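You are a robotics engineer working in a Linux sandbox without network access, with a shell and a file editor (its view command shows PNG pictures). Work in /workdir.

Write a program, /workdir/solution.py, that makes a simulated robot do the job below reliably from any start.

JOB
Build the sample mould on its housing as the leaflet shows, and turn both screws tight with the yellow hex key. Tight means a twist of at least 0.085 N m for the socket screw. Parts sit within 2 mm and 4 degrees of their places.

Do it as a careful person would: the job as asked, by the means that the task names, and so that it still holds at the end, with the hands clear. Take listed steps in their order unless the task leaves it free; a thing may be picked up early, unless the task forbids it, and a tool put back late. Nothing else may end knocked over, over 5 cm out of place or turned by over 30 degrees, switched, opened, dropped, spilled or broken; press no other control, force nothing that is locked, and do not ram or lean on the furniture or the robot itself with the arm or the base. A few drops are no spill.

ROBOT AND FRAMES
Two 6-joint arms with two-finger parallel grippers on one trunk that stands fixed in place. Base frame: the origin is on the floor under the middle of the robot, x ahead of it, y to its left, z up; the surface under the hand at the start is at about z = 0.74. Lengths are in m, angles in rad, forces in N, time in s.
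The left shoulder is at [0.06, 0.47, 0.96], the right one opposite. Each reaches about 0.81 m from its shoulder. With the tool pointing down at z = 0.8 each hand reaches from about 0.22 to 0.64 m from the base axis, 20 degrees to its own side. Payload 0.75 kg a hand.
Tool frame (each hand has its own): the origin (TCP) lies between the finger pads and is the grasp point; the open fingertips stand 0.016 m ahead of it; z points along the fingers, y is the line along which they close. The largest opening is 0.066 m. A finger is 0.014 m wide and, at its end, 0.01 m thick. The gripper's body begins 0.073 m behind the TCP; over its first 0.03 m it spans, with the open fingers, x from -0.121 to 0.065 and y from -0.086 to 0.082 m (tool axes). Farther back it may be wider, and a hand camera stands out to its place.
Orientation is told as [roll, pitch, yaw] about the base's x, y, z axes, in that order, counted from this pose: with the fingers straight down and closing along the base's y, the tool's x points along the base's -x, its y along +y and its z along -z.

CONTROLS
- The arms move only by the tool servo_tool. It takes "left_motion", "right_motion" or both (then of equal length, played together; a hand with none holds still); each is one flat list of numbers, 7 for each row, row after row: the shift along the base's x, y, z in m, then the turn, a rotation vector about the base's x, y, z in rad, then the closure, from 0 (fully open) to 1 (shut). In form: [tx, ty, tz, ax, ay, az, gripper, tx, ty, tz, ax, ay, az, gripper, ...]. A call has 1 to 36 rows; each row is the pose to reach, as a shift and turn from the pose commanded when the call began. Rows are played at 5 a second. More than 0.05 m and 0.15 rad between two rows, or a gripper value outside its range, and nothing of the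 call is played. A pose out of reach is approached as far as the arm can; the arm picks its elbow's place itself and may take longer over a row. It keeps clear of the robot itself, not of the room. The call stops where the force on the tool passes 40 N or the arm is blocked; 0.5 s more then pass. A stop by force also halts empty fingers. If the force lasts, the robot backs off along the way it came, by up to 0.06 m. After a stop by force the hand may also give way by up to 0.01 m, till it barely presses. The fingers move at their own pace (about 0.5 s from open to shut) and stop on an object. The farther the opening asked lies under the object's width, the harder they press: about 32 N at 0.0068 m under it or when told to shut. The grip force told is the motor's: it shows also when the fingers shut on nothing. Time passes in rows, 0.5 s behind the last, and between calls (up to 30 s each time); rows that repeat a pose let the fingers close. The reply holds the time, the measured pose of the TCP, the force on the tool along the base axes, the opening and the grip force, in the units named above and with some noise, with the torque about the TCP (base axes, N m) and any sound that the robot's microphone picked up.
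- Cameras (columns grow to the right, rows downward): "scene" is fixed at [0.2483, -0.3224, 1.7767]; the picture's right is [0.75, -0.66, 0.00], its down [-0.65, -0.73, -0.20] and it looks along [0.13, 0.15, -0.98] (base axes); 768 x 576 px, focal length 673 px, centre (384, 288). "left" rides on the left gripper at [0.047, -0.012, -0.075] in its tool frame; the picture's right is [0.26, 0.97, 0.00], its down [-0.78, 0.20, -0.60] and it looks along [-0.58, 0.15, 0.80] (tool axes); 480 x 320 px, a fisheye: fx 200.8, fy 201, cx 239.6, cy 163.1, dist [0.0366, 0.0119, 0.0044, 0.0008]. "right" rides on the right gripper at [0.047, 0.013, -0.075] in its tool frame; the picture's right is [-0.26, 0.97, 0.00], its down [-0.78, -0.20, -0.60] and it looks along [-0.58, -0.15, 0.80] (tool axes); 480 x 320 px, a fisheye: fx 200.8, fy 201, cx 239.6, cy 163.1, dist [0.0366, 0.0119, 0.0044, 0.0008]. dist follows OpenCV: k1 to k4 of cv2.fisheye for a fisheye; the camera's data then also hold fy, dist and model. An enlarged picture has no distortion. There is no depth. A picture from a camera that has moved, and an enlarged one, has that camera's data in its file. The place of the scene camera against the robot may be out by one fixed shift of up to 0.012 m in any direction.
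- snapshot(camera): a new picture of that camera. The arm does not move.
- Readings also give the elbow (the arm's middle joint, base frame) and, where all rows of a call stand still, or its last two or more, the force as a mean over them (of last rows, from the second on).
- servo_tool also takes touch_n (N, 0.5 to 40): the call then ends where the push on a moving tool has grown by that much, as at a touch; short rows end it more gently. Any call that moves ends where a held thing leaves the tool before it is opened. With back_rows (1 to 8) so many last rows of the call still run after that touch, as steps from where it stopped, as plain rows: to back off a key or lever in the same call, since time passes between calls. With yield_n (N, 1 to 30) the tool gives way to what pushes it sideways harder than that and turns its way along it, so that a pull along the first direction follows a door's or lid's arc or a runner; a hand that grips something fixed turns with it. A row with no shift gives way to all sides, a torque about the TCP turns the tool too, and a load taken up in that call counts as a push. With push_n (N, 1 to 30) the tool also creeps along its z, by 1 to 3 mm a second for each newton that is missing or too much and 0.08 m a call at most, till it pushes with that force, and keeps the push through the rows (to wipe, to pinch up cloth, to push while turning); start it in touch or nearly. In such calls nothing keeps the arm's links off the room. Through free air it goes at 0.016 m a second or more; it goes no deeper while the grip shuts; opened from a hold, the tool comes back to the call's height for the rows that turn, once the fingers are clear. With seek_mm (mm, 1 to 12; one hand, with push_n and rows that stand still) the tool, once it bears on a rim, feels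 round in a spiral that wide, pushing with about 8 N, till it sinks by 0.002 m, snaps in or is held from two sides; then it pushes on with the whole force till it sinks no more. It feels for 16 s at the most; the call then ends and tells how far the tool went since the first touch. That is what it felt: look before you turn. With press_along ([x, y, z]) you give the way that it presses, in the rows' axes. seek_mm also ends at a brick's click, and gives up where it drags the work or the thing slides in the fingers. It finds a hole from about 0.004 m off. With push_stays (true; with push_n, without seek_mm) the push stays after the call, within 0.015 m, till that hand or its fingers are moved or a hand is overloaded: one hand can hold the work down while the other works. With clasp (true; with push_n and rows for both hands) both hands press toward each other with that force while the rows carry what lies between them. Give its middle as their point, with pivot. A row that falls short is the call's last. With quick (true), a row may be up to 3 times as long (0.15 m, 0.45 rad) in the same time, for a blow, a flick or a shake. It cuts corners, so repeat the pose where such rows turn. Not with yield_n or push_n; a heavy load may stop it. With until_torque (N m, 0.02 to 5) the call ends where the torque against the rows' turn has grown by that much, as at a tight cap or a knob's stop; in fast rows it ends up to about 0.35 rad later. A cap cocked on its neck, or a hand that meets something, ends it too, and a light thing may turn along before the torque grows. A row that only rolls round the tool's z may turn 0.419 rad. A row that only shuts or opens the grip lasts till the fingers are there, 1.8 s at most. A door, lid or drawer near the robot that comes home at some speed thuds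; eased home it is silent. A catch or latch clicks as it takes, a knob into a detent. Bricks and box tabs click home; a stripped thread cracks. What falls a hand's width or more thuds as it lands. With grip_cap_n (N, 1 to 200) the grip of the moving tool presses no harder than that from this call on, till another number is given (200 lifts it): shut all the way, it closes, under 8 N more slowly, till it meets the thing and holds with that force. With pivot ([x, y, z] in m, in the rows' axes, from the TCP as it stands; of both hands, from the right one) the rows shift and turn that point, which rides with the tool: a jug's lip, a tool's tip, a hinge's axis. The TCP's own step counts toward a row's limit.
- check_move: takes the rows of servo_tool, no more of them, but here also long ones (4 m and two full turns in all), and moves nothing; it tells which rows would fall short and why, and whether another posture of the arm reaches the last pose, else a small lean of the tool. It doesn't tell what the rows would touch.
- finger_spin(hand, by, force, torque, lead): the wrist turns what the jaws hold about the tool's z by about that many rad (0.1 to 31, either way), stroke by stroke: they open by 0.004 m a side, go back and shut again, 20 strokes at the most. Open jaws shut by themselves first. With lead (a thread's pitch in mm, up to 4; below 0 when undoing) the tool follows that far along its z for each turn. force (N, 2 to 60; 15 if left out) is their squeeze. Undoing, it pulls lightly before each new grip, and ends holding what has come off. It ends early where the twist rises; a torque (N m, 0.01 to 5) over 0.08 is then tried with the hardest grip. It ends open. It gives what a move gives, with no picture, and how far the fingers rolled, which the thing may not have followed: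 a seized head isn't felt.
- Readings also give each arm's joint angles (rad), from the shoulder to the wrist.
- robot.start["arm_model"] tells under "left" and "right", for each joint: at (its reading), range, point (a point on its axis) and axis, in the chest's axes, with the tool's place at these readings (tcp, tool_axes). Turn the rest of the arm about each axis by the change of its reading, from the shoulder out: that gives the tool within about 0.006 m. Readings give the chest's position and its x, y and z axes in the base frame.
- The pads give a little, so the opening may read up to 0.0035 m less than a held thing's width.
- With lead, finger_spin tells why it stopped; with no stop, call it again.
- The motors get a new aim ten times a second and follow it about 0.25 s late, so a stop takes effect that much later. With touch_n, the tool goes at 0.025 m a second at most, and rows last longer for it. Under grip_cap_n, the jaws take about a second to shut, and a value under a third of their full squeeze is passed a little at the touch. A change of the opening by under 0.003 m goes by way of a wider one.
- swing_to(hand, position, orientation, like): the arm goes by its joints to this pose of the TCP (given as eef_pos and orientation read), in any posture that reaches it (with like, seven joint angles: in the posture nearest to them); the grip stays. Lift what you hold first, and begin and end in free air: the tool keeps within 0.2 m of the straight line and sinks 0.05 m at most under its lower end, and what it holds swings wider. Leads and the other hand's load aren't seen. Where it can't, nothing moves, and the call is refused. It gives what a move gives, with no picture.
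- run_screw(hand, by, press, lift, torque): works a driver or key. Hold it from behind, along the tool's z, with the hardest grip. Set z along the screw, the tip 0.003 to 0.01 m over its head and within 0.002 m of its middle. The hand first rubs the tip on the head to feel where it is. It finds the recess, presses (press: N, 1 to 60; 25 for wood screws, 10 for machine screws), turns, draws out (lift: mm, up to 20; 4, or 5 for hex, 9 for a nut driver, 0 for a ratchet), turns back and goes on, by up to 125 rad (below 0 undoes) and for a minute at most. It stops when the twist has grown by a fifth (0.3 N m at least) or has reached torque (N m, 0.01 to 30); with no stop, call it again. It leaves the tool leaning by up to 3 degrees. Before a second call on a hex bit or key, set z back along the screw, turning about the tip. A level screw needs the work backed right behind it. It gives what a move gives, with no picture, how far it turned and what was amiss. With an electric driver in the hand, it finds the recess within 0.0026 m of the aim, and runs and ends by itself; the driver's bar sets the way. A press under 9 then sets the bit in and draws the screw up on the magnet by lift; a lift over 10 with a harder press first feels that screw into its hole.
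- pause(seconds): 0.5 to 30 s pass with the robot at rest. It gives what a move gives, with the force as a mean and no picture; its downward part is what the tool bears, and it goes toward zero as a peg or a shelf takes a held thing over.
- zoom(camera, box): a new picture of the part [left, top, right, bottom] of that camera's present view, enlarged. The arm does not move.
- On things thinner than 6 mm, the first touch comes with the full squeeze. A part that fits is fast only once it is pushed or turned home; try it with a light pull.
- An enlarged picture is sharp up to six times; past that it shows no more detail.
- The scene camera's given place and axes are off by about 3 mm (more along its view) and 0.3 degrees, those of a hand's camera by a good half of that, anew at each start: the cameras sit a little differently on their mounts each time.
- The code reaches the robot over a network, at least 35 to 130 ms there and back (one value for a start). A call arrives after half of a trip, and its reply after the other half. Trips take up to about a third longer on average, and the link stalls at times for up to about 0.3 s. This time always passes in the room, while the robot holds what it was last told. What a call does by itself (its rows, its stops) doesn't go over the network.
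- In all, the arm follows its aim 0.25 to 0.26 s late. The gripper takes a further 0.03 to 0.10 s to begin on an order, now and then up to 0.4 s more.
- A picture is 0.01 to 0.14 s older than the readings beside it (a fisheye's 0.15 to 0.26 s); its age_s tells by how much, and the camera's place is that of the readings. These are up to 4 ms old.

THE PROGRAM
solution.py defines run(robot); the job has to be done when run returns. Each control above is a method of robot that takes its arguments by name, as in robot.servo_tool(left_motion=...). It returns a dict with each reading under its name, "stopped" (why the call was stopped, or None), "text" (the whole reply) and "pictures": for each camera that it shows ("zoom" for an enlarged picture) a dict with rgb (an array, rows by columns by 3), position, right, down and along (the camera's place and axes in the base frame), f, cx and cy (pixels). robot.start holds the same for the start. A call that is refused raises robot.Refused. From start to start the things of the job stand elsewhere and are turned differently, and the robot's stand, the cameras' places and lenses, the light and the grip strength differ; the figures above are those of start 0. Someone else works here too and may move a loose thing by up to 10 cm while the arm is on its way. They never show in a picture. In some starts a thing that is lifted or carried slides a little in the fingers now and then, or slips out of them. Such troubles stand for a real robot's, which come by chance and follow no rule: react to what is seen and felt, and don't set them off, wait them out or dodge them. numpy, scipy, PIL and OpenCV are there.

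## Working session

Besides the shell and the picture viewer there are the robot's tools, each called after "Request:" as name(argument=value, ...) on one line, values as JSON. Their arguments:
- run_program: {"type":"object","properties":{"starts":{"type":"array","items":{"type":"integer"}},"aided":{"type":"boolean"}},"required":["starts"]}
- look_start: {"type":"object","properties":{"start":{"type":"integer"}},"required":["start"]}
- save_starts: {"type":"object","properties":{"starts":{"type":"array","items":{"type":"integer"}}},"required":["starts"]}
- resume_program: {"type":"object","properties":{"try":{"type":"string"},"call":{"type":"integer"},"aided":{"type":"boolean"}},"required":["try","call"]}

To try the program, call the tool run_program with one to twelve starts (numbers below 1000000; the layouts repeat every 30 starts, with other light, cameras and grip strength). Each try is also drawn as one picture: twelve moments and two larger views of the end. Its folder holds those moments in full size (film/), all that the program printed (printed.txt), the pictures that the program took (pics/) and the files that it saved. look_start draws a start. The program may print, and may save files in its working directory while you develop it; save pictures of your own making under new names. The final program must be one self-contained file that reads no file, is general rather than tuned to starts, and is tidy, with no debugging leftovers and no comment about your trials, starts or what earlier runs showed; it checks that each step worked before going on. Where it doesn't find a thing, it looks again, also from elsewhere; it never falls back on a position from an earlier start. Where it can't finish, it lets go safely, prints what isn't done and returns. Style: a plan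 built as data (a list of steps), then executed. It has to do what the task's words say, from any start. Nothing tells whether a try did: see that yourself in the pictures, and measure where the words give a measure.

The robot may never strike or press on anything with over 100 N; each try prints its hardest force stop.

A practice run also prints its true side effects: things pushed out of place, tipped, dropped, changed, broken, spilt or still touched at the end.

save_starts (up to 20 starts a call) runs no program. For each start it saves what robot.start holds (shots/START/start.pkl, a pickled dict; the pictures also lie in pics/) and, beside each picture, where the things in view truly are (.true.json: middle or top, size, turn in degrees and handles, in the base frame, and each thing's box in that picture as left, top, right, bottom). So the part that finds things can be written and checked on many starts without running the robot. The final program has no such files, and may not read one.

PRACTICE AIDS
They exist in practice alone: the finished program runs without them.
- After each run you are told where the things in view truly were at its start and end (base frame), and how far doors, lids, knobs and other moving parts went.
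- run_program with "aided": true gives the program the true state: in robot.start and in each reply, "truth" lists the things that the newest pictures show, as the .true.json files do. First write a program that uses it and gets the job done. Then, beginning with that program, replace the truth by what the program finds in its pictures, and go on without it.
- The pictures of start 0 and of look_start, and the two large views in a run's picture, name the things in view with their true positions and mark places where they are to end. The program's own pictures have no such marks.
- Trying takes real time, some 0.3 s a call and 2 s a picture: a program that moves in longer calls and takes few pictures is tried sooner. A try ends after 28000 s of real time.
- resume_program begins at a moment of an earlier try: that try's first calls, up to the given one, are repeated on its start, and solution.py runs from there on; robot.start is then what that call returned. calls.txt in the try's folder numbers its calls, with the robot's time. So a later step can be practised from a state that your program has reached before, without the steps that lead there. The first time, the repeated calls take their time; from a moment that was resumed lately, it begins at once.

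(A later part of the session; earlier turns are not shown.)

```bash
cd /workdir && cat src/j_handle.py
```

```text
# ---------------------------------------------------------------- taking and putting

IN_HAND = (1.0, 0.15, 1.0), (0.4, 2, 0.4)
SLIDE = (0.7, 0.03, 0.7), (0.1, 1.5, 0.1)
SLIP = (5, 0.1, 5), (0.3, 10, 0.3)
SNATCHED = (2, 1.5, 2), (6, 4, 3)
BRINK = 0.018
SPOTS = box_corners(np.arange(0.27, 0.55, 0.045), np.arange(-0.45, 0.36, 0.05), (TABLE,))
Verdict = namedtuple('Verdict', 'score quality T')
Shove = namedtuple('Shove', 'grips spare slide end cost')


def resting(T):
    """The spread of a thing that was put down in this pose."""
    return spread_of((1.5, 1.5, 0.05), (0.1, 0.1, 2), T[:3, :3].T)


def lift_at(kind, T):
    return min(np.ptp(carry(T, SHAPES[kind].corners)[:, 2]), 0.04) + 0.016


class Changed(Trouble):
    """A close look shows that a part lies otherwise than its grip was planned for."""


class Handler(Surveyor):
    """Takes parts and puts them down."""

    def slides_freely(self, thing, end):
        obstacles = self.obstacles([thing], 0)
        way = [(thing.shape, between(thing.world, end, share)) for share in np.linspace(0.125, 1, 8)]
        room = obstacles.room([(thing.shape, thing.world)], 0.01)
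        return self.inland(carry(end, thing.shape.corners)) > BRINK and (
            obstacles.room(way, 0.01) >= min(0.7 * room, room) - (3 if thing.leans else 0.5) * MM)

    def outward(self, point):
        """The level way from the nearer shoulder to this point."""
        return min(((point - arm.chain.shoulder) * [1, 1, 0] for arm in self.arms), key=norm)

    def sources(self, thing):
        """The ways to take a part: as it lies or, if it is too heavy to lift out there, drawn nearer first."""
        where = self.arms, thing.kind, thing.world, self.obstacles([thing], 0), lift_at(thing.kind, thing.world)
        yield Station(*where)
        out = self.outward(thing.middle)
        if thing.kind in HEAVY and not thing.leans and norm(out) > HEAVY_REACH - 0.02:
            for length, turn in product(np.arange(0.02, 0.15, 0.02), (0, 25, -25, 50, -50, 70, -70)):
                slide = -length * rot(UP * turn * DEG) @ unit(out)
                if norm(out + slide) < HEAVY_REACH - 0.02 and self.slides_freely(thing, shifted(thing.world, slide)):
                    station = Station(*where, slide=slide)
                    if station.best()[1]:
                        yield station
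                        return

    def places(self, thing, spots, attitude, yaws, grips, extra=0.0):
        """The stations at those of these spots on the table where a part has room in this attitude."""
        obstacles, stations = self.obstacles([thing], 0), []
        for spot, yaw in product(spots, yaws):
            T = flat(spot, yaw * DEG) @ attitude
            room, corners = obstacles.room([(thing.shape, T)], 0.04), carry(T, thing.shape.corners)
            if room > 0.015 and self.inland(corners) > BRINK and corners[:, 0].min() > 0.23:
                cost = extra + ((0.04 - room) / 0.02) ** 2 + (max(0.09 - self.inland(spot), 0) / 0.04) ** 2
                stations.append(Station(self.arms, thing.kind, T, obstacles, lift_at(thing.kind, T), extra=cost, grips=grips))
        return stations

    def relays(self, thing, found, grips=None):
        """Free places on the table for a part, upright or lying as it was found."""
        lying = min(attitudes_of(thing.kind), key=lambda attitude: abs(tilt_of(attitude) - tilt_of(found)))
        yaws = () if thing.kind == 'key' else (0,) if thing.kind in ROUND else range(0, 180, 30)
        upright = self.places(thing, SPOTS, np.eye(4), yaws, grips, 12 * (thing.kind == 'pin'))
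        return upright + (self.places(thing, SPOTS, lying, range(0, 360, 30), grips) if tilt_of(lying) > 0.2 else [])

    def chain_to(self, thing, goals):
        relays = None
        for source in self.sources(thing):
            if np.isfinite(source.least).any():
                chain = cheapest_chain(source, [], goals, 17.0)
                if not chain:
                    relays = relays or self.relays(thing, thing.world)
                    chain = cheapest_chain(source, relays, goals)
                if chain:
                    return chain
        return None

    def neighbours(self, thing, within):
        """The loose parts near this one, the nearest first."""
        body = Obstacles([(thing.shape, thing.world)], 0)
        rooms = {t: body.room([(t.shape, t.world)], within) for t in self.loose() if t is not thing}
        return sorted((t for t in rooms if rooms[t] < within), key=rooms.get)

    def burdens(self, thing):
        """The parts that lie or lean on this one."""
        return [t for t in self.neighbours(thing, 3 * MM) if t.kind != 'pin' and (
            t.corners[:, 2].min() > thing.corners[:, 2].min() + 4 * MM or t.leans and 'plate' in t.kind and not thing.leans)]

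    def outlook(self, thing, T):
        """What it would cost to take a plate that has been shoved to this pose."""
        upside_down, obstacles = T[2, 2] < 0, self.obstacles([thing], 0)
        where = self.arms, thing.kind, T, obstacles, lift_at(thing.kind, T)
        grips = snatches_of(thing.kind) if upside_down else None
        cost = min(Station(*where, grips=grips).best()[0], 12 + Station(*where, lifted=False, grips=grips).best()[0])
        before, after = (norm(self.outward(point)) for point in (thing.middle, carry(T, thing.shape.middle)))
        if thing.leans or before > max(after + 0.02, HEAVY_REACH):
            cost = min(cost, 40 + 100 * max(after - HEAVY_REACH, 0))
        return cost + 16 * upside_down

    def pushes(self, thing):
        """Ways to push a plate with both fingertips. Set askew to a long side, they turn it too."""
        on_edge, lengths = abs(thing.world[2, 2]) < 0.3, (0.04, 0.06) if thing.leans else (0.03, 0.055, 0.08, 0.11, 0.14, 0.18)
        limit = max(norm(self.outward(thing.middle)) + 0.01, HEAVY_REACH)
        for quarter, skew in list(product((1, 3), np.array([0, 20, -20]) * DEG)) + [(0, 0), (2, 0)] * int(not on_edge):
            bearing = yaw_of(thing.world) + quarter * np.pi / 2 + skew
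            rakes = rakes_at(thing, bearing, 44 if quarter % 2 else 20)
            for length in lengths:
                end = shifted(turned(thing.world, UP * skew, thing.middle), -length * heading(bearing))
                middle = carry(end, thing.shape.middle)
                if self.slides_freely(thing, end) and (thing.leans or norm(self.outward(middle)) < limit):
                    end = turned(end, np.cross(heading(bearing), UP) * on_edge, middle)
                    end = face_up(thing.kind, levelled(thing.kind, end)) if thing.leans else end
                    slide = -(length + 0.003 + 0.03 * abs(skew)) * heading(bearing)
                    yield Shove(rakes, 0, slide, end, 30 * length + 14 * abs(skew))

    def tugs(self, thing):
        """Ways to take a flat plate by one end and draw it nearer."""
        half, flipped = PINCHES[thing.kind][0].half * MM, thing.world[2, 2] < 0
        upright = thing.world @ flip_of(thing.kind) if flipped else thing.world
        for side, skew in product((-1, 1), np.array([0, 10, -10, 20, -20]) * DEG) if not thing.leans else ():
            grips = [tug._replace(T=inv(thing.world) @ upright @ tug.T) for tug in tugs_of(thing.kind, side, skew)]
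            pivot = carry(upright, np.array([side * (half - 0.015), 0, 0]))
            for length, turn in product((0.02, 0.05, 0.08), np.array([0, 40, -40]) * DEG) if grips else ():
                slide = -length * rot(UP * turn) @ unit(self.outward(thing.middle))
                end = shifted(turned(thing.world, UP * skew, pivot), slide)
                if self.slides_freely(thing, end):
                    yield Shove(grips, 8, slide, end, 2 + 30 * length + 8 * abs(skew))

    def best_shove(self, thing):
        """The push or tug that most cheaply brings a plate to where it can be gripped, and the plate's pose after it."""
        where = self.arms, thing.kind, thing.world, self.obstacles([thing], 0), lift_at(thing.kind, thing.world)
        best = np.inf, None, None
        for shove in [*self.pushes(thing), *self.tugs(thing)]:
            cost, hop = Station(*where, (shove.spare,), lifted=False, slide=shove.slide, grips=shove.grips,
                                poses=thing.world[None]).best()
            if cost + shove.cost < best[0]:
                best = min(best, (cost + shove.cost + self.outlook(thing, shove.end), hop, shove.end), key=lambda option: option[0])
        return best[1:]

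    def hop_to_right(self, thing):
        """A hop that brings a tumbled part nearer to lying upright: onto an edge from which it sinks flat, or on end."""
        kind, obstacles = thing.kind, self.obstacles([thing], 0)
        where = self.arms, kind, thing.world, obstacles, lift_at(kind, thing.world)
        source = Station(*where, grips=snatches_of(kind))
        choices = [choice for choice in range(len(source.least)) if source.stop_for(choice)]
        if not choices:
            return None
        grips = [source.grips[g] for g in sorted({choice % len(source.grips) for choice in choices})]
        reach = np.min([np.linalg.norm(SPOTS - self.arms[side].chain.shoulder, axis=1)
                        for side in {choice // len(source.grips) for choice in choices}], 0)
        others = self.obstacles(table=0)
        rooms = [others.room([(thing.shape, flat(spot, yaw)) for yaw in (0, np.pi / 2)], 0.1) for spot in SPOTS]
        spots = SPOTS[np.argsort(0.5 * np.maximum(reach - 0.5, 0) - rooms)[:10]]
        turns = [((roll * DEG, 0, 0), abs(wrap(roll, 180)) / 7 + 16 * (roll > 90)) for roll in (0, 20, 40, 180, 200, 220)
                 if roll < 90 or thing.leans] + [((0, np.pi / 2, 0), 8)] * int(thing.T[2, 2] < -0.3)
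        goals = [place for turn, extra in turns
                 for place in self.places(thing, spots, grounded(kind, turn), range(0, 360, 30), grips, extra)]
        return goals and cheapest_chain(Station(*where, grips=grips), [], goals, 80.0)

    def hop_aside(self, thing, other):
        """A hop that takes a part well away from another."""
        places = [place for place in self.relays(thing, thing.world) if norm(place.T[:3, 3] - other.middle) > 0.15]
        return places and next(filter(None, (cheapest_chain(source, [], places) for source in self.sources(thing))), None)

    def make_way(self, thing):
        """Look closely at a part that can't be taken. Then right it, shove it, or move what lies on it or hems it in."""
        arm = not thing.examined and self.hover_over(thing.corners)
        if arm:
            self.belief.loosen(thing, resting(thing.T))
            return self.inspect(arm, thing, afresh=True)
        for other in self.burdens(thing) or [thing] + self.neighbours(thing, 0.09):
            chain = other is not thing and not self.burdens(other) and self.hop_aside(other, thing)
            if not chain and other.kind in BLOCKS and (other.leans or other.T[2, 2] < 0):
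                chain = self.hop_to_right(other)
            if chain:
                self.pick(other, chain[0])
                return self.put(other, chain[0])
            hop, end = self.best_shove(other) if 'plate' in other.kind and (other is thing or other.leans) else (None, None)
            if hop:
                return self.shove(other, hop, end)
        for other in [thing] + self.burdens(thing):
            self.forget(other, doubted=other.leans or not other.examined)
        raise Trouble(f'no grip leads the {thing.kind} to its place')

    def inspect(self, arm, thing, afresh=False):
        """Measure a part from the hand, with what lies round it."""
        around = thing.middle + box_corners((-1, 1), (-1, 1), (0,)) * 0.035
        view = self.hand_view(arm, np.vstack([thing.corners, around]))
        if thing is arm.held:
            self.check_hold(thing, [view])
        elif afresh and thing.kind in BLOCKS and thing.parent is None:
            self.reconsider(thing, view)
        elif afresh and thing.kind == 'pin' and tilt_of(thing.world) < 0.4:
            self.check_lean(thing, view)
        if not self.study([view], self.sights(), [thing]):
            if thing is not arm.held:
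                self.forget(thing)
            raise Trouble(f'the {thing.kind} is not where it was')
        thing.examined = True

    def judge(self, thing, view, guess, freedom):
        """Fit a part from this guess, with so much more freedom than it is known to have; leave all as it was."""
        known, thing.T = thing.T, guess
        fit = self.belief.fit([view], [thing], self.things)
        fit.prior[:6, :6] += freedom(thing)
        T = fit.run(1500).things[0].T
        fit.undo()
        thing.T = known
        return Verdict(fit.support.get(thing, 0) - 0.45 * fit.seen.get(thing, 0) + 3 * T[2, 2], fit.quality(), T)

    def check_lean(self, pin, view):
        """A pin may lean in its hole. Go by that if the view agrees better."""
        near, wide = (self.judge(pin, view, pin.T, lambda _: spread_of(0, (tilt, tilt, 0))) for tilt in (0, 8))
        log('lean', [(round(v.quality, 2), round(tilt_of(v.T) / DEG, 1)) for v in (near, wide)])
        if wide.quality > max(near.quality + 0.1, 0.55):
            pin.T = wide.T
            self.belief.enter(pin, spread_of((1.5, 1.5, 0.5), (2, 2, 0.1)))

    def reconsider(self, thing, view):
        """A part may lean, lie flat after all, or be the other way up. Go by that if the view agrees better."""
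        def free(part):
            return askew(part, view.node.world[:3, 3], 4, 5, 6)

        near, guesses = self.judge(thing, view, thing.T, lambda _: 0), [thing.T] + [levelled(thing.kind, thing.T)] * thing.leans
        wide = max((self.judge(thing, view, T, free) for T in guesses), key=lambda verdict: verdict.score)
        flipped = wide if thing.kind in TWO_FACED else self.judge(thing, view, wide.T @ flip_of(thing.kind), free)
        log('reconsider', thing.kind, [(round(v.score), round(v.quality, 2), round(tilt_of(v.T) / DEG)) for v in (near, wide, flipped)])
        if flipped.score > max(near.score, wide.score) + 12 and flipped.quality > 0.45:
            self.lay(thing, flipped.T)
        elif wide.quality > max(near.quality + 0.07, 0.45):
            self.lay(thing, wide.T)

    def check_hold(self, thing, views):
        """A held thing may have slid in the fingers: search widely, and go by that if the views agree better."""
        self.belief.loosen(thing, self.in_grip(thing, *SLIDE))
        near = self.belief.fit(views, [thing], self.things).run()
        strained = norm(near.offset()[:3]) > 3.5 * MM
        near.undo()
        wide = self.belief.fit(views, [thing], self.things)
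        wide.prior[:6, :6] += self.in_grip(thing, *SLIP)
        slid = wide.run(1500).things[0].T
        wide.undo()
        if wide.quality() > near.quality() + (-0.02 if strained else 0.05):
            log('SLID', thing.kind, mmdeg(gap(thing.T, slid)), near.quality(), wide.quality())
            thing.T = slid
            self.belief.enter(thing, self.in_grip(thing, *IN_HAND))

    def has_slid(self, arm, hop, shift, turn):
        """Has the held thing moved in the fingers by more than this, against the grip as it was planned?"""
        step = gap(np.eye(4), arm.held.T @ inv(hop.take.station.T) @ hop.take.tool)
        return norm(step[:3]) > shift or norm(step[3:]) > turn

    def attach(self, arm, thing, grip):
        """The pads have centred the part and turned it square to themselves."""
        planned = inv(grip)
        step = gap(planned, inv(arm.T) @ thing.world)
        middle = carry(inv(arm.T), thing.middle) * [1, 0, 1] + carry(planned, thing.shape.middle) * [0, 1, 0]
        T = nudged(planned, step * [0, 0, 0, 0, 1, 0])
        thing.T, thing.parent = shifted(T, middle - carry(T, thing.shape.middle)), arm
        across_edges = abs(grip[2, 1]) > 0.1
        arm.held, arm.gripped = thing, arm.width - 4 * MM * across_edges
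        self.belief.enter(thing, self.in_grip(thing, *(SNATCHED if across_edges else IN_HAND)))

    def in_grip(self, thing, shift, turn):
        """The spread of a held part that may shift along the tool's axes and turn about the pads."""
        back = inv(thing.T)
        lever = np.eye(6)
        lever[:3, 3:] = np.cross(carry(back, FINGERTIP / 2), np.eye(3)).T
        return lever @ spread_of(shift, turn, back[:3, :3]) @ lever.T

    def detach(self, arm, parent, T, spread):
        thing, arm.held = arm.held, None
        thing.T, thing.parent = T, parent
        self.belief.enter(thing, spread)

    def reach_for(self, thing, hop):
        """Bring the fingers to their place at a part; return that place in the part's axes."""
        arm, station = hop.arm, hop.take.station
        grip = inv(station.T) @ hop.take.tool
        self.open_hand(arm, hop.take.opening)
        self.travel(arm, shifted(thing.world @ grip, UP * station.lift))
        self.belief.loosen(thing, resting(thing.T))
        self.inspect(arm, thing, afresh=True)
        change = gap(station.T, thing.world)
        if thing.kind in BLOCKS and thing.parent is None and (
                abs(change[2]) > 3 * MM or norm(change[3:5]) > 4 * DEG or abs(change[5]) > 20 * DEG):
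            raise Changed(f'the {thing.kind} lies otherwise than it seemed')
        arm.glide(shifted(thing.world @ grip, UP * min(station.lift - 0.01, 0.03)), 0.02)
        arm.glide(shifted(thing.world @ grip, UP * 0.006), 0.012)
        self.inspect(arm, thing)
        arm.glide(shifted(thing.world @ grip, UP * MM))
        arm.settle(thing.world @ grip, FINGERTIP, 1.0, 0.8)
        return grip

    def shove(self, thing, hop, end):
        arm, station, tugging = hop.arm, hop.take.station, hop.take.opening > hop.width + MM
        self.reach_for(thing, hop)
        try:
            if tugging:
                arm.grip(PINCHES[thing.kind][0].width * MM - 0.009, 0.004)
            arm.glide(shifted(arm.T, station.slide), 0.01, free=False)
        finally:
            if tugging:
                arm.grip(hop.take.opening, 0.004)
        thing.T = end
        self.belief.enter(thing, spread_of((8, 8, 0.05), (0.1, 0.1, 9)))
        arm.glide(shifted(arm.T, UP * station.lift), 0.015)
        self.inspect(arm, thing)

    def take_hold(self, thing, hop):
        arm, station = hop.arm, hop.take.station
        grip = self.reach_for(thing, hop)
        arm.grip(max(hop.width - 0.009, 0))
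        if not -4.2 * MM < arm.width - hop.width < 2 * MM:
            arm.grip(hop.take.opening)
            arm.glide(shifted(arm.T, UP * station.lift))
            raise Trouble(f'the {arm.side} hand missed the {thing.kind}')
        self.attach(arm, thing, grip)

    def pick(self, thing, hop):
        arm, station = hop.arm, hop.take.station
        self.take_hold(thing, hop)
        wedged = thing.kind in BLOCKS and not lies_flat(thing.kind, station.T)
        arm.hop = hop
        if station.slide.any():
            arm.glide(shifted(arm.T, station.slide + UP * MM), 0.01, free=False)
        arm.glide(shifted(arm.T, UP * min(station.lift, 0.04)), 0.015)
        if wedged:
            self.withdraw(arm)
        self.inspect(arm, thing)

    def release(self, arm, hop, parent, T, spread):
        self.detach(arm, parent, T, spread)
        arm.grip(hop.give.opening, 0.004)
        arm.glide(shifted(arm.T, UP * hop.give.station.lift), 0.02)

    def put(self, thing, hop, look=True):
        """Set the held part down. If it has turned far in the fingers, it is left to right itself."""
        arm = hop.arm
        goal = hop.give.T @ inv(hop.take.T) @ hop.take.station.T

        def aim(height):
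            turn = gap(goal @ inv(thing.T), hop.give.tool)[3:]
            T = turned(goal, unit(turn) * max(norm(turn) - 6 * DEG, 0), carry(goal, thing.shape.middle))
            lowest = [carry(place, thing.shape.corners)[:, 2].min() for place in (goal, T)]
            return shifted(T, UP * (height + lowest[0] - lowest[1])) @ inv(thing.T)

        self.travel(arm, aim(0.025))
        for height in (0.006, -0.0007):
            if look:
                self.inspect(arm, thing)
            arm.glide(aim(height), 0.01, free=height > 0)
        T = face_up(thing.kind, shifted(goal, (thing.middle - carry(goal, thing.shape.middle)) * [1, 1, 0]))
        self.release(arm, hop, None, T, resting(T))
        self.inspect(arm, thing, afresh=thing.leans)

    def withdraw(self, arm):
        """Go straight up till the hand and its load are clear of everything."""
        obstacles = self.obstacles()
        for _ in range(12):
            if obstacles.room(arm.bodies(), 0.008) >= 0.008:
                return
            arm.step_to(self.raised(arm, arm.q, 0.011), free=False)

    def put_back(self, arm, look):
        """Set the held part where it was or, if that wasn't the bare table, on a free place."""
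        hop, take = arm.hop, arm.hop.take
        give = take._replace(T=shifted(take.T, take.station.slide), tool=shifted(take.tool, take.station.slide))
        if carry(take.T, arm.held.shape.corners)[:, 2].min() > TABLE + 2.5 * MM:
            places = sorted(self.relays(arm.held, take.station.T, take.station.grips), key=lambda place: place.least[hop.choice])
            give = next(filter(None, (place.stop_for(hop.choice) for place in places)), give)
        self.withdraw(arm)
        self.put(arm.held, hop._replace(give=give), look)

    def let_go(self, arm):
        thing = arm.held
        self.detach(arm, None, thing.world, resting(thing.world))
        self.forget(thing)
        arm.grip(min(arm.width + 0.007, WIDEST), 0.004)

    def free_hand(self, arm):
        """Set down what the hand holds, as gently as may be, and take the hand out of the way."""
        for look in (True, False):
            if arm.held and not arm.emptied:
                with suppress(Trouble):
                    self.put_back(arm, look)
        if arm.held:
            self.let_go(arm)
        self.withdraw(arm)
        self.park(arm)
```

```bash
cd /workdir && cat src/m_screws.py
```

```text
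# ---------------------------------------------------------------- turning the screws

HEADINGS = np.arange(72) * 5 * DEG
KEY_SEAT = Seat('key', 0, 4, (45,), 0.3)
PITCH = 1 * MM
SEATED_FOOT = 5.2 * MM
GAUGE_MARKS = np.arange(-0.25, 7.1, 0.25)
HOLE = np.array([18 * MM, 0, 0])
PRESS = 5.0
STOP_TWIST = 0.3
TIGHT_TWIST = 0.2


def widest_sweep(cell, arm, grip, screw):
    """The first and last heading of the longest clockwise stroke that the arm can give the key on this screw."""
    head = carry(screw.T, UP * 0.02)
    tools = np.array([[cell.housing.world @ flat(head + UP * lift, -angle) @ grip for angle in HEADINGS]
                      for lift in (-0.008, 0.008)])
    obstacles, q = cell.obstacles(), arm.chain.postures(tools[0])
    hand, best = hand_shape(16, arm.sign), (0, 0, 0)
    costs = strain(arm, tools).max(0)
    for k in np.flatnonzero(costs < 9):
        if obstacles.room([(hand, tools[0, k])], 0.015) < 0.015:
            costs[k] = np.inf
    for limit in (4.5, 9):
        linked = (np.maximum(costs, np.roll(costs, -1)) < limit) & (np.abs(np.roll(q, -1, 0) - q).max(1) < 0.45)
        for first in range(len(linked)):
            count = np.argmin(np.roll(linked, -first))
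            best = max(best, (count, -HEADINGS[first], -HEADINGS[first] - count * HEADINGS[1]))
        if best[0] >= 16:
            break
    return best[1:]


class Driving:
    """Turns one screw down with the held key, stroke by stroke. Places are in mm, in the housing's axes."""

    def __init__(self, cell, arm, screw):
        self.cell, self.arm, self.key, self.screw = cell, arm, arm.held, screw
        self.first, self.last = widest_sweep(cell, arm, inv(self.key.T), screw)
        self.angle, self.held_at, self.idle = self.first, self.key.T, [0.2]
        self.cavity, self.bush = (cell.all_of(kind)[0] for kind in ('cavity plate', 'bush'))
        self.aside, self.lowest, self.in_vain = np.zeros(3), np.inf, 0.0

    @property
    def head(self):
        return carry(self.screw.T, UP * 0.02) / MM + self.aside

    @property
    def tip(self):
        """Where the key's tip is, from the middle of the head's top."""
        return (inv(self.cell.housing.world) @ self.key.world)[:3, 3] / MM - self.head

    @property
    def turns_left(self):
        return (self.screw.T[2, 3] - self.bush.T[2, 3] - SEATED_FOOT) / PITCH

    def stand_screw(self, turns_left):
        hole = carry(self.cavity.T, np.sign(self.screw.T[0, 3]) * HOLE)
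        self.screw.T = pose(np.r_[hole[:2], self.bush.T[2, 3] + SEATED_FOOT + turns_left * PITCH])

    def aim(self, height, angle=None):
        place = flat((self.head + UP * height) * MM, self.angle if angle is None else angle)
        return self.cell.housing.world @ place @ inv(self.key.T)

    def postures(self, heights, angles):
        path = [self.arm.joints_for(self.aim(height, angle)) for height, angle in np.broadcast(heights, angles)]
        if any(q is None for q in path):
            raise Trouble('the screw is out of reach')
        return path

    def sweep(self, angle, height, stride, **stops):
        angles = np.linspace(self.angle, angle, int(abs(angle - self.angle) / stride) + 2)
        try:
            self.arm.follow(self.postures(height, angles[1:]), **stops)
        finally:
            roll = np.array(self.postures(height, angles))
            near = angles[np.abs(roll - self.arm.q).sum(1).argmin()]
            self.angle = near + wrap(yaw_of(inv(self.cell.housing.world) @ self.key.world) - near)

    def gauge(self, views):
        """Take the screw to be at the height that the views bear out best, if they clearly do."""
        expected, supports = self.turns_left, []
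        for turns in GAUGE_MARKS:
            self.stand_screw(turns)
            traces = [Trace(view, self.screw, self.cell.things, [], 3) for view in views]
            supports.append(sum(trace.support() for trace in traces if len(trace.pixels) > 2))
        best = np.argmax(supports - 1.5 * np.abs(GAUGE_MARKS - expected))
        log('  gauge', round(expected, 2), '->', GAUGE_MARKS[best], round(supports[best], 1), round(supports[best] - np.median(supports), 1))
        self.stand_screw(GAUGE_MARKS[best] if supports[best] > np.median(supports) + 10 else expected)
        self.cell.belief.enter(self.screw, SEATED)

    def measure(self):
        cell = self.cell
        points = carry(cell.housing.world, (self.head + box_corners((-30, 30), (-25, 25), (-25, 35))) * MM)
        mould = [thing for thing in cell.things if cell.housing in thing.lineage() and thing is not self.screw]
        self.gauge(cell.watch(self.arm, mould + [self.key], points, [self.key, self.cavity]).views)
        if norm(gap(self.held_at, self.key.T)[3:]) > 0.2 or norm(
                carry(self.key.T, UP * 0.096) - carry(self.held_at, UP * 0.096)) > 0.008:
            raise Trouble('the key has slid in the fingers')

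    def sink(self):
        """Set the tip on the middle of the head; did it get there?"""
        for count in range(16):
            height, astray = self.tip[2], norm(self.tip[:2]) - 0.3 - 0.04 * count
            if height < 0.8 and astray < 0.5 or height < -1:
                break
            if height > 6:
                self.arm.step_to(self.postures(3, self.angle)[0], free=False)
            else:
                step = min(2.5 + 0.2 * count, height + 1 - 1.5 * astray)
                self.arm.creep(self.aim(height - step), self.key.T[:3, 3])
        return norm(self.tip[:2]) < 2 and self.tip[2] < 2.5

    def turn(self, angle, stride, **stops):
        """Press and turn towards this heading; did something stop it?"""
        before, self.arm.press = self.angle, PRESS
        try:
            self.sweep(angle, max(self.tip[2] - 1, -4), stride, **stops)
            return False
        except Stopped:
            return True
        finally:
            self.arm.press = 0.0
            self.stand_screw(self.turns_left - np.clip(self.turns_left, 0, (before - self.angle) / (2 * np.pi)))

    def stroke(self):
        """Turn the key as far as it goes; return the twist with which the screw then holds against it."""
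        if not self.turn(self.last, 0.11, until_torque=STOP_TWIST):
            self.state('turned')
            self.idle.append(self.arm.wrench[5])
            return 0.0
        self.state('stopped')
        if self.tip[2] > -1.5 or self.turns_left > 1.5:
            return 0.0
        with suppress(Trouble):
            self.turn(self.angle - 0.14, 0.03)
        self.state('pushed', np.median(self.idle))
        return (self.arm.wrench[5] - np.median(self.idle)) * (self.tip[2] < -1.5)

    def lift(self):
        """Turn back into the play of the hex, where the key does not jam, and draw it out."""
        low = self.tip[2]
        for count, back in enumerate((4, 3, -3, 5, -4, 5)):
            self.arm.rest()
            self.angle, high = self.angle + back * DEG, 7 + count
            self.arm.follow(self.postures([low, low, (low + high) / 2, high, high], self.angle))
            self.state('lifted')
            if self.tip[2] > 4:
                return
        raise Trouble('the key does not come out of the screw')

    def come_free(self):
        """Draw the key out of a screw that is about down, and see that the mould has not come along."""
        for _ in range(2):
            self.lift()
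            with suppress(Trouble):
                return self.measure()
            self.arm.follow(self.postures([3, 0, -3, -3], self.angle))
        self.lift()
        self.measure()

    def approach(self):
        cell, arm = self.cell, self.arm
        cell.travel(arm, self.aim(15))
        marks = carry(cell.housing.world, (self.head + box_corners((-6, 6), (-6, 6), (1,))) * MM)
        cell.post_helper(arm, marks, [self.aim(0, angle) for angle in np.linspace(self.first, self.last, 8)])
        self.measure()
        arm.glide(self.aim(6), 0.006)

    def take_aim(self):
        """While the screw does not go down, try spots round the middle of its head."""
        self.in_vain += (self.first - self.last) / (2 * np.pi)
        if self.turns_left < self.lowest - 0.4:
            self.lowest, self.in_vain = self.turns_left, 0.0
        spot = int(self.in_vain)
        if spot:
            self.aside = 0.45 * np.sqrt(spot) * heading(2.4 * spot)

    def run(self):
        """Tight is a screw whose head is seen to be down, and that holds against the key that sits in it."""
        self.approach()
        misses = holds = 0
        while self.in_vain < 5 and misses < 4:
            self.measure()
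            self.take_aim()
            self.state('measured', self.aside)
            misses = 0 if self.sink() else misses + 1
            twist = 0.0 if misses else self.stroke()
            if self.turns_left < 0.6 or twist:
                self.come_free()
                self.state('free', twist)
                holds += twist > TIGHT_TWIST
                if holds > (self.turns_left > 0.6):
                    return
            else:
                self.lift()
            self.sweep(self.first, 9, 0.13)
        raise Trouble('the screw does not get tight')


class Fitter(Builder):
    """Works with the key."""

    def __init__(self, robot):
        super().__init__(robot)
        self.key_yaws = []

    def screws(self):
        return sorted((screw for screw in self.all_of('screw') if screw.parent is self.housing), key=lambda s: s.T[0, 3])

    def the_key(self):
        if not self.all_of('key'):
            self.find('key')
        if not self.all_of('key'):
            raise Trouble('the key is not to be seen')
        return self.all_of('key')[0]

    def stand_key_up(self):
        """Pick a fallen key up by its shaft and set it into its stand."""
        if self.the_key().parent is None:
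            hop = self.fetch(KEY_SEAT)
            self.set_in(hop, KEY_SEAT, goal_of(hop, KEY_SEAT))
            self.inspect(hop.arm, self.the_key())

    def take_key(self):
        """Take the key from its stand with the grip that gives the longest strokes."""
        self.stand_key_up()
        key = self.the_key()
        source = Station(self.arms, 'key', key.world, self.obstacles([key], 0), 0.056, (16, 8), grips=HANDLE_GRIPS)
        options = []
        for choice in range(len(source.least)):
            arm, grip = self.arms[choice // len(source.grips)], source.grips[choice % len(source.grips)]
            stop = source.stop_for(choice)
            if stop:
                span = min(np.ptp(widest_sweep(self, arm, grip.T, screw)) for screw in self.screws())
                options.append((span - 0.03 * source.least[choice], span, choice, source.hop(choice, stop, stop, 0)))
        if not options or max(options)[1] < 62 * DEG:
            raise Trouble('no grip on the key reaches the screws')
        self.key_yaws.append(yaw_of(key.T))
        self.pick(key, max(options)[-1])

    def tighten(self, number):
        if self.the_key().parent not in self.arms:
            self.take_key()
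        Driving(self, self.the_key().parent, self.screws()[number]).run()

    def return_key(self):
        """Set the key into its stand, turned as it was found there."""
        self.stand_key_up()
        key = self.the_key()
        if key.parent in self.arms:
            hop, first, last = key.parent.hop, self.key_yaws[0], self.key_yaws[-1]
            homes = place_of(KEY_SEAT) @ np.array([flat((0, 0, 0), yaw) for yaw in (first, first + np.pi, last)])
            costs = strain(hop.arm, self.base_of(KEY_SEAT).world @ homes @ inv(key.T)) + [0, 50, 100]
            self.set_in(hop, KEY_SEAT, homes[costs.argmin()])
            self.inspect(hop.arm, key)

    def put_back(self, arm, look):
        if arm.hop.take.station.grips is not HANDLE_GRIPS:
            return super().put_back(arm, look)
        self.withdraw(arm)
        self.return_key()

    def clear_hands(self):
        for arm in sorted(self.arms, key=lambda arm: arm.held is None):
            self.free_hand(arm)

    def recover(self):
        """After trouble: shun the last pose a little, free the hands and find the things anew."""
        if self.errand:
            self.errand[0].mishaps.append(self.errand[1])
        self.clear_hands()
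        self.look_into_seat()
        self.survey()
```

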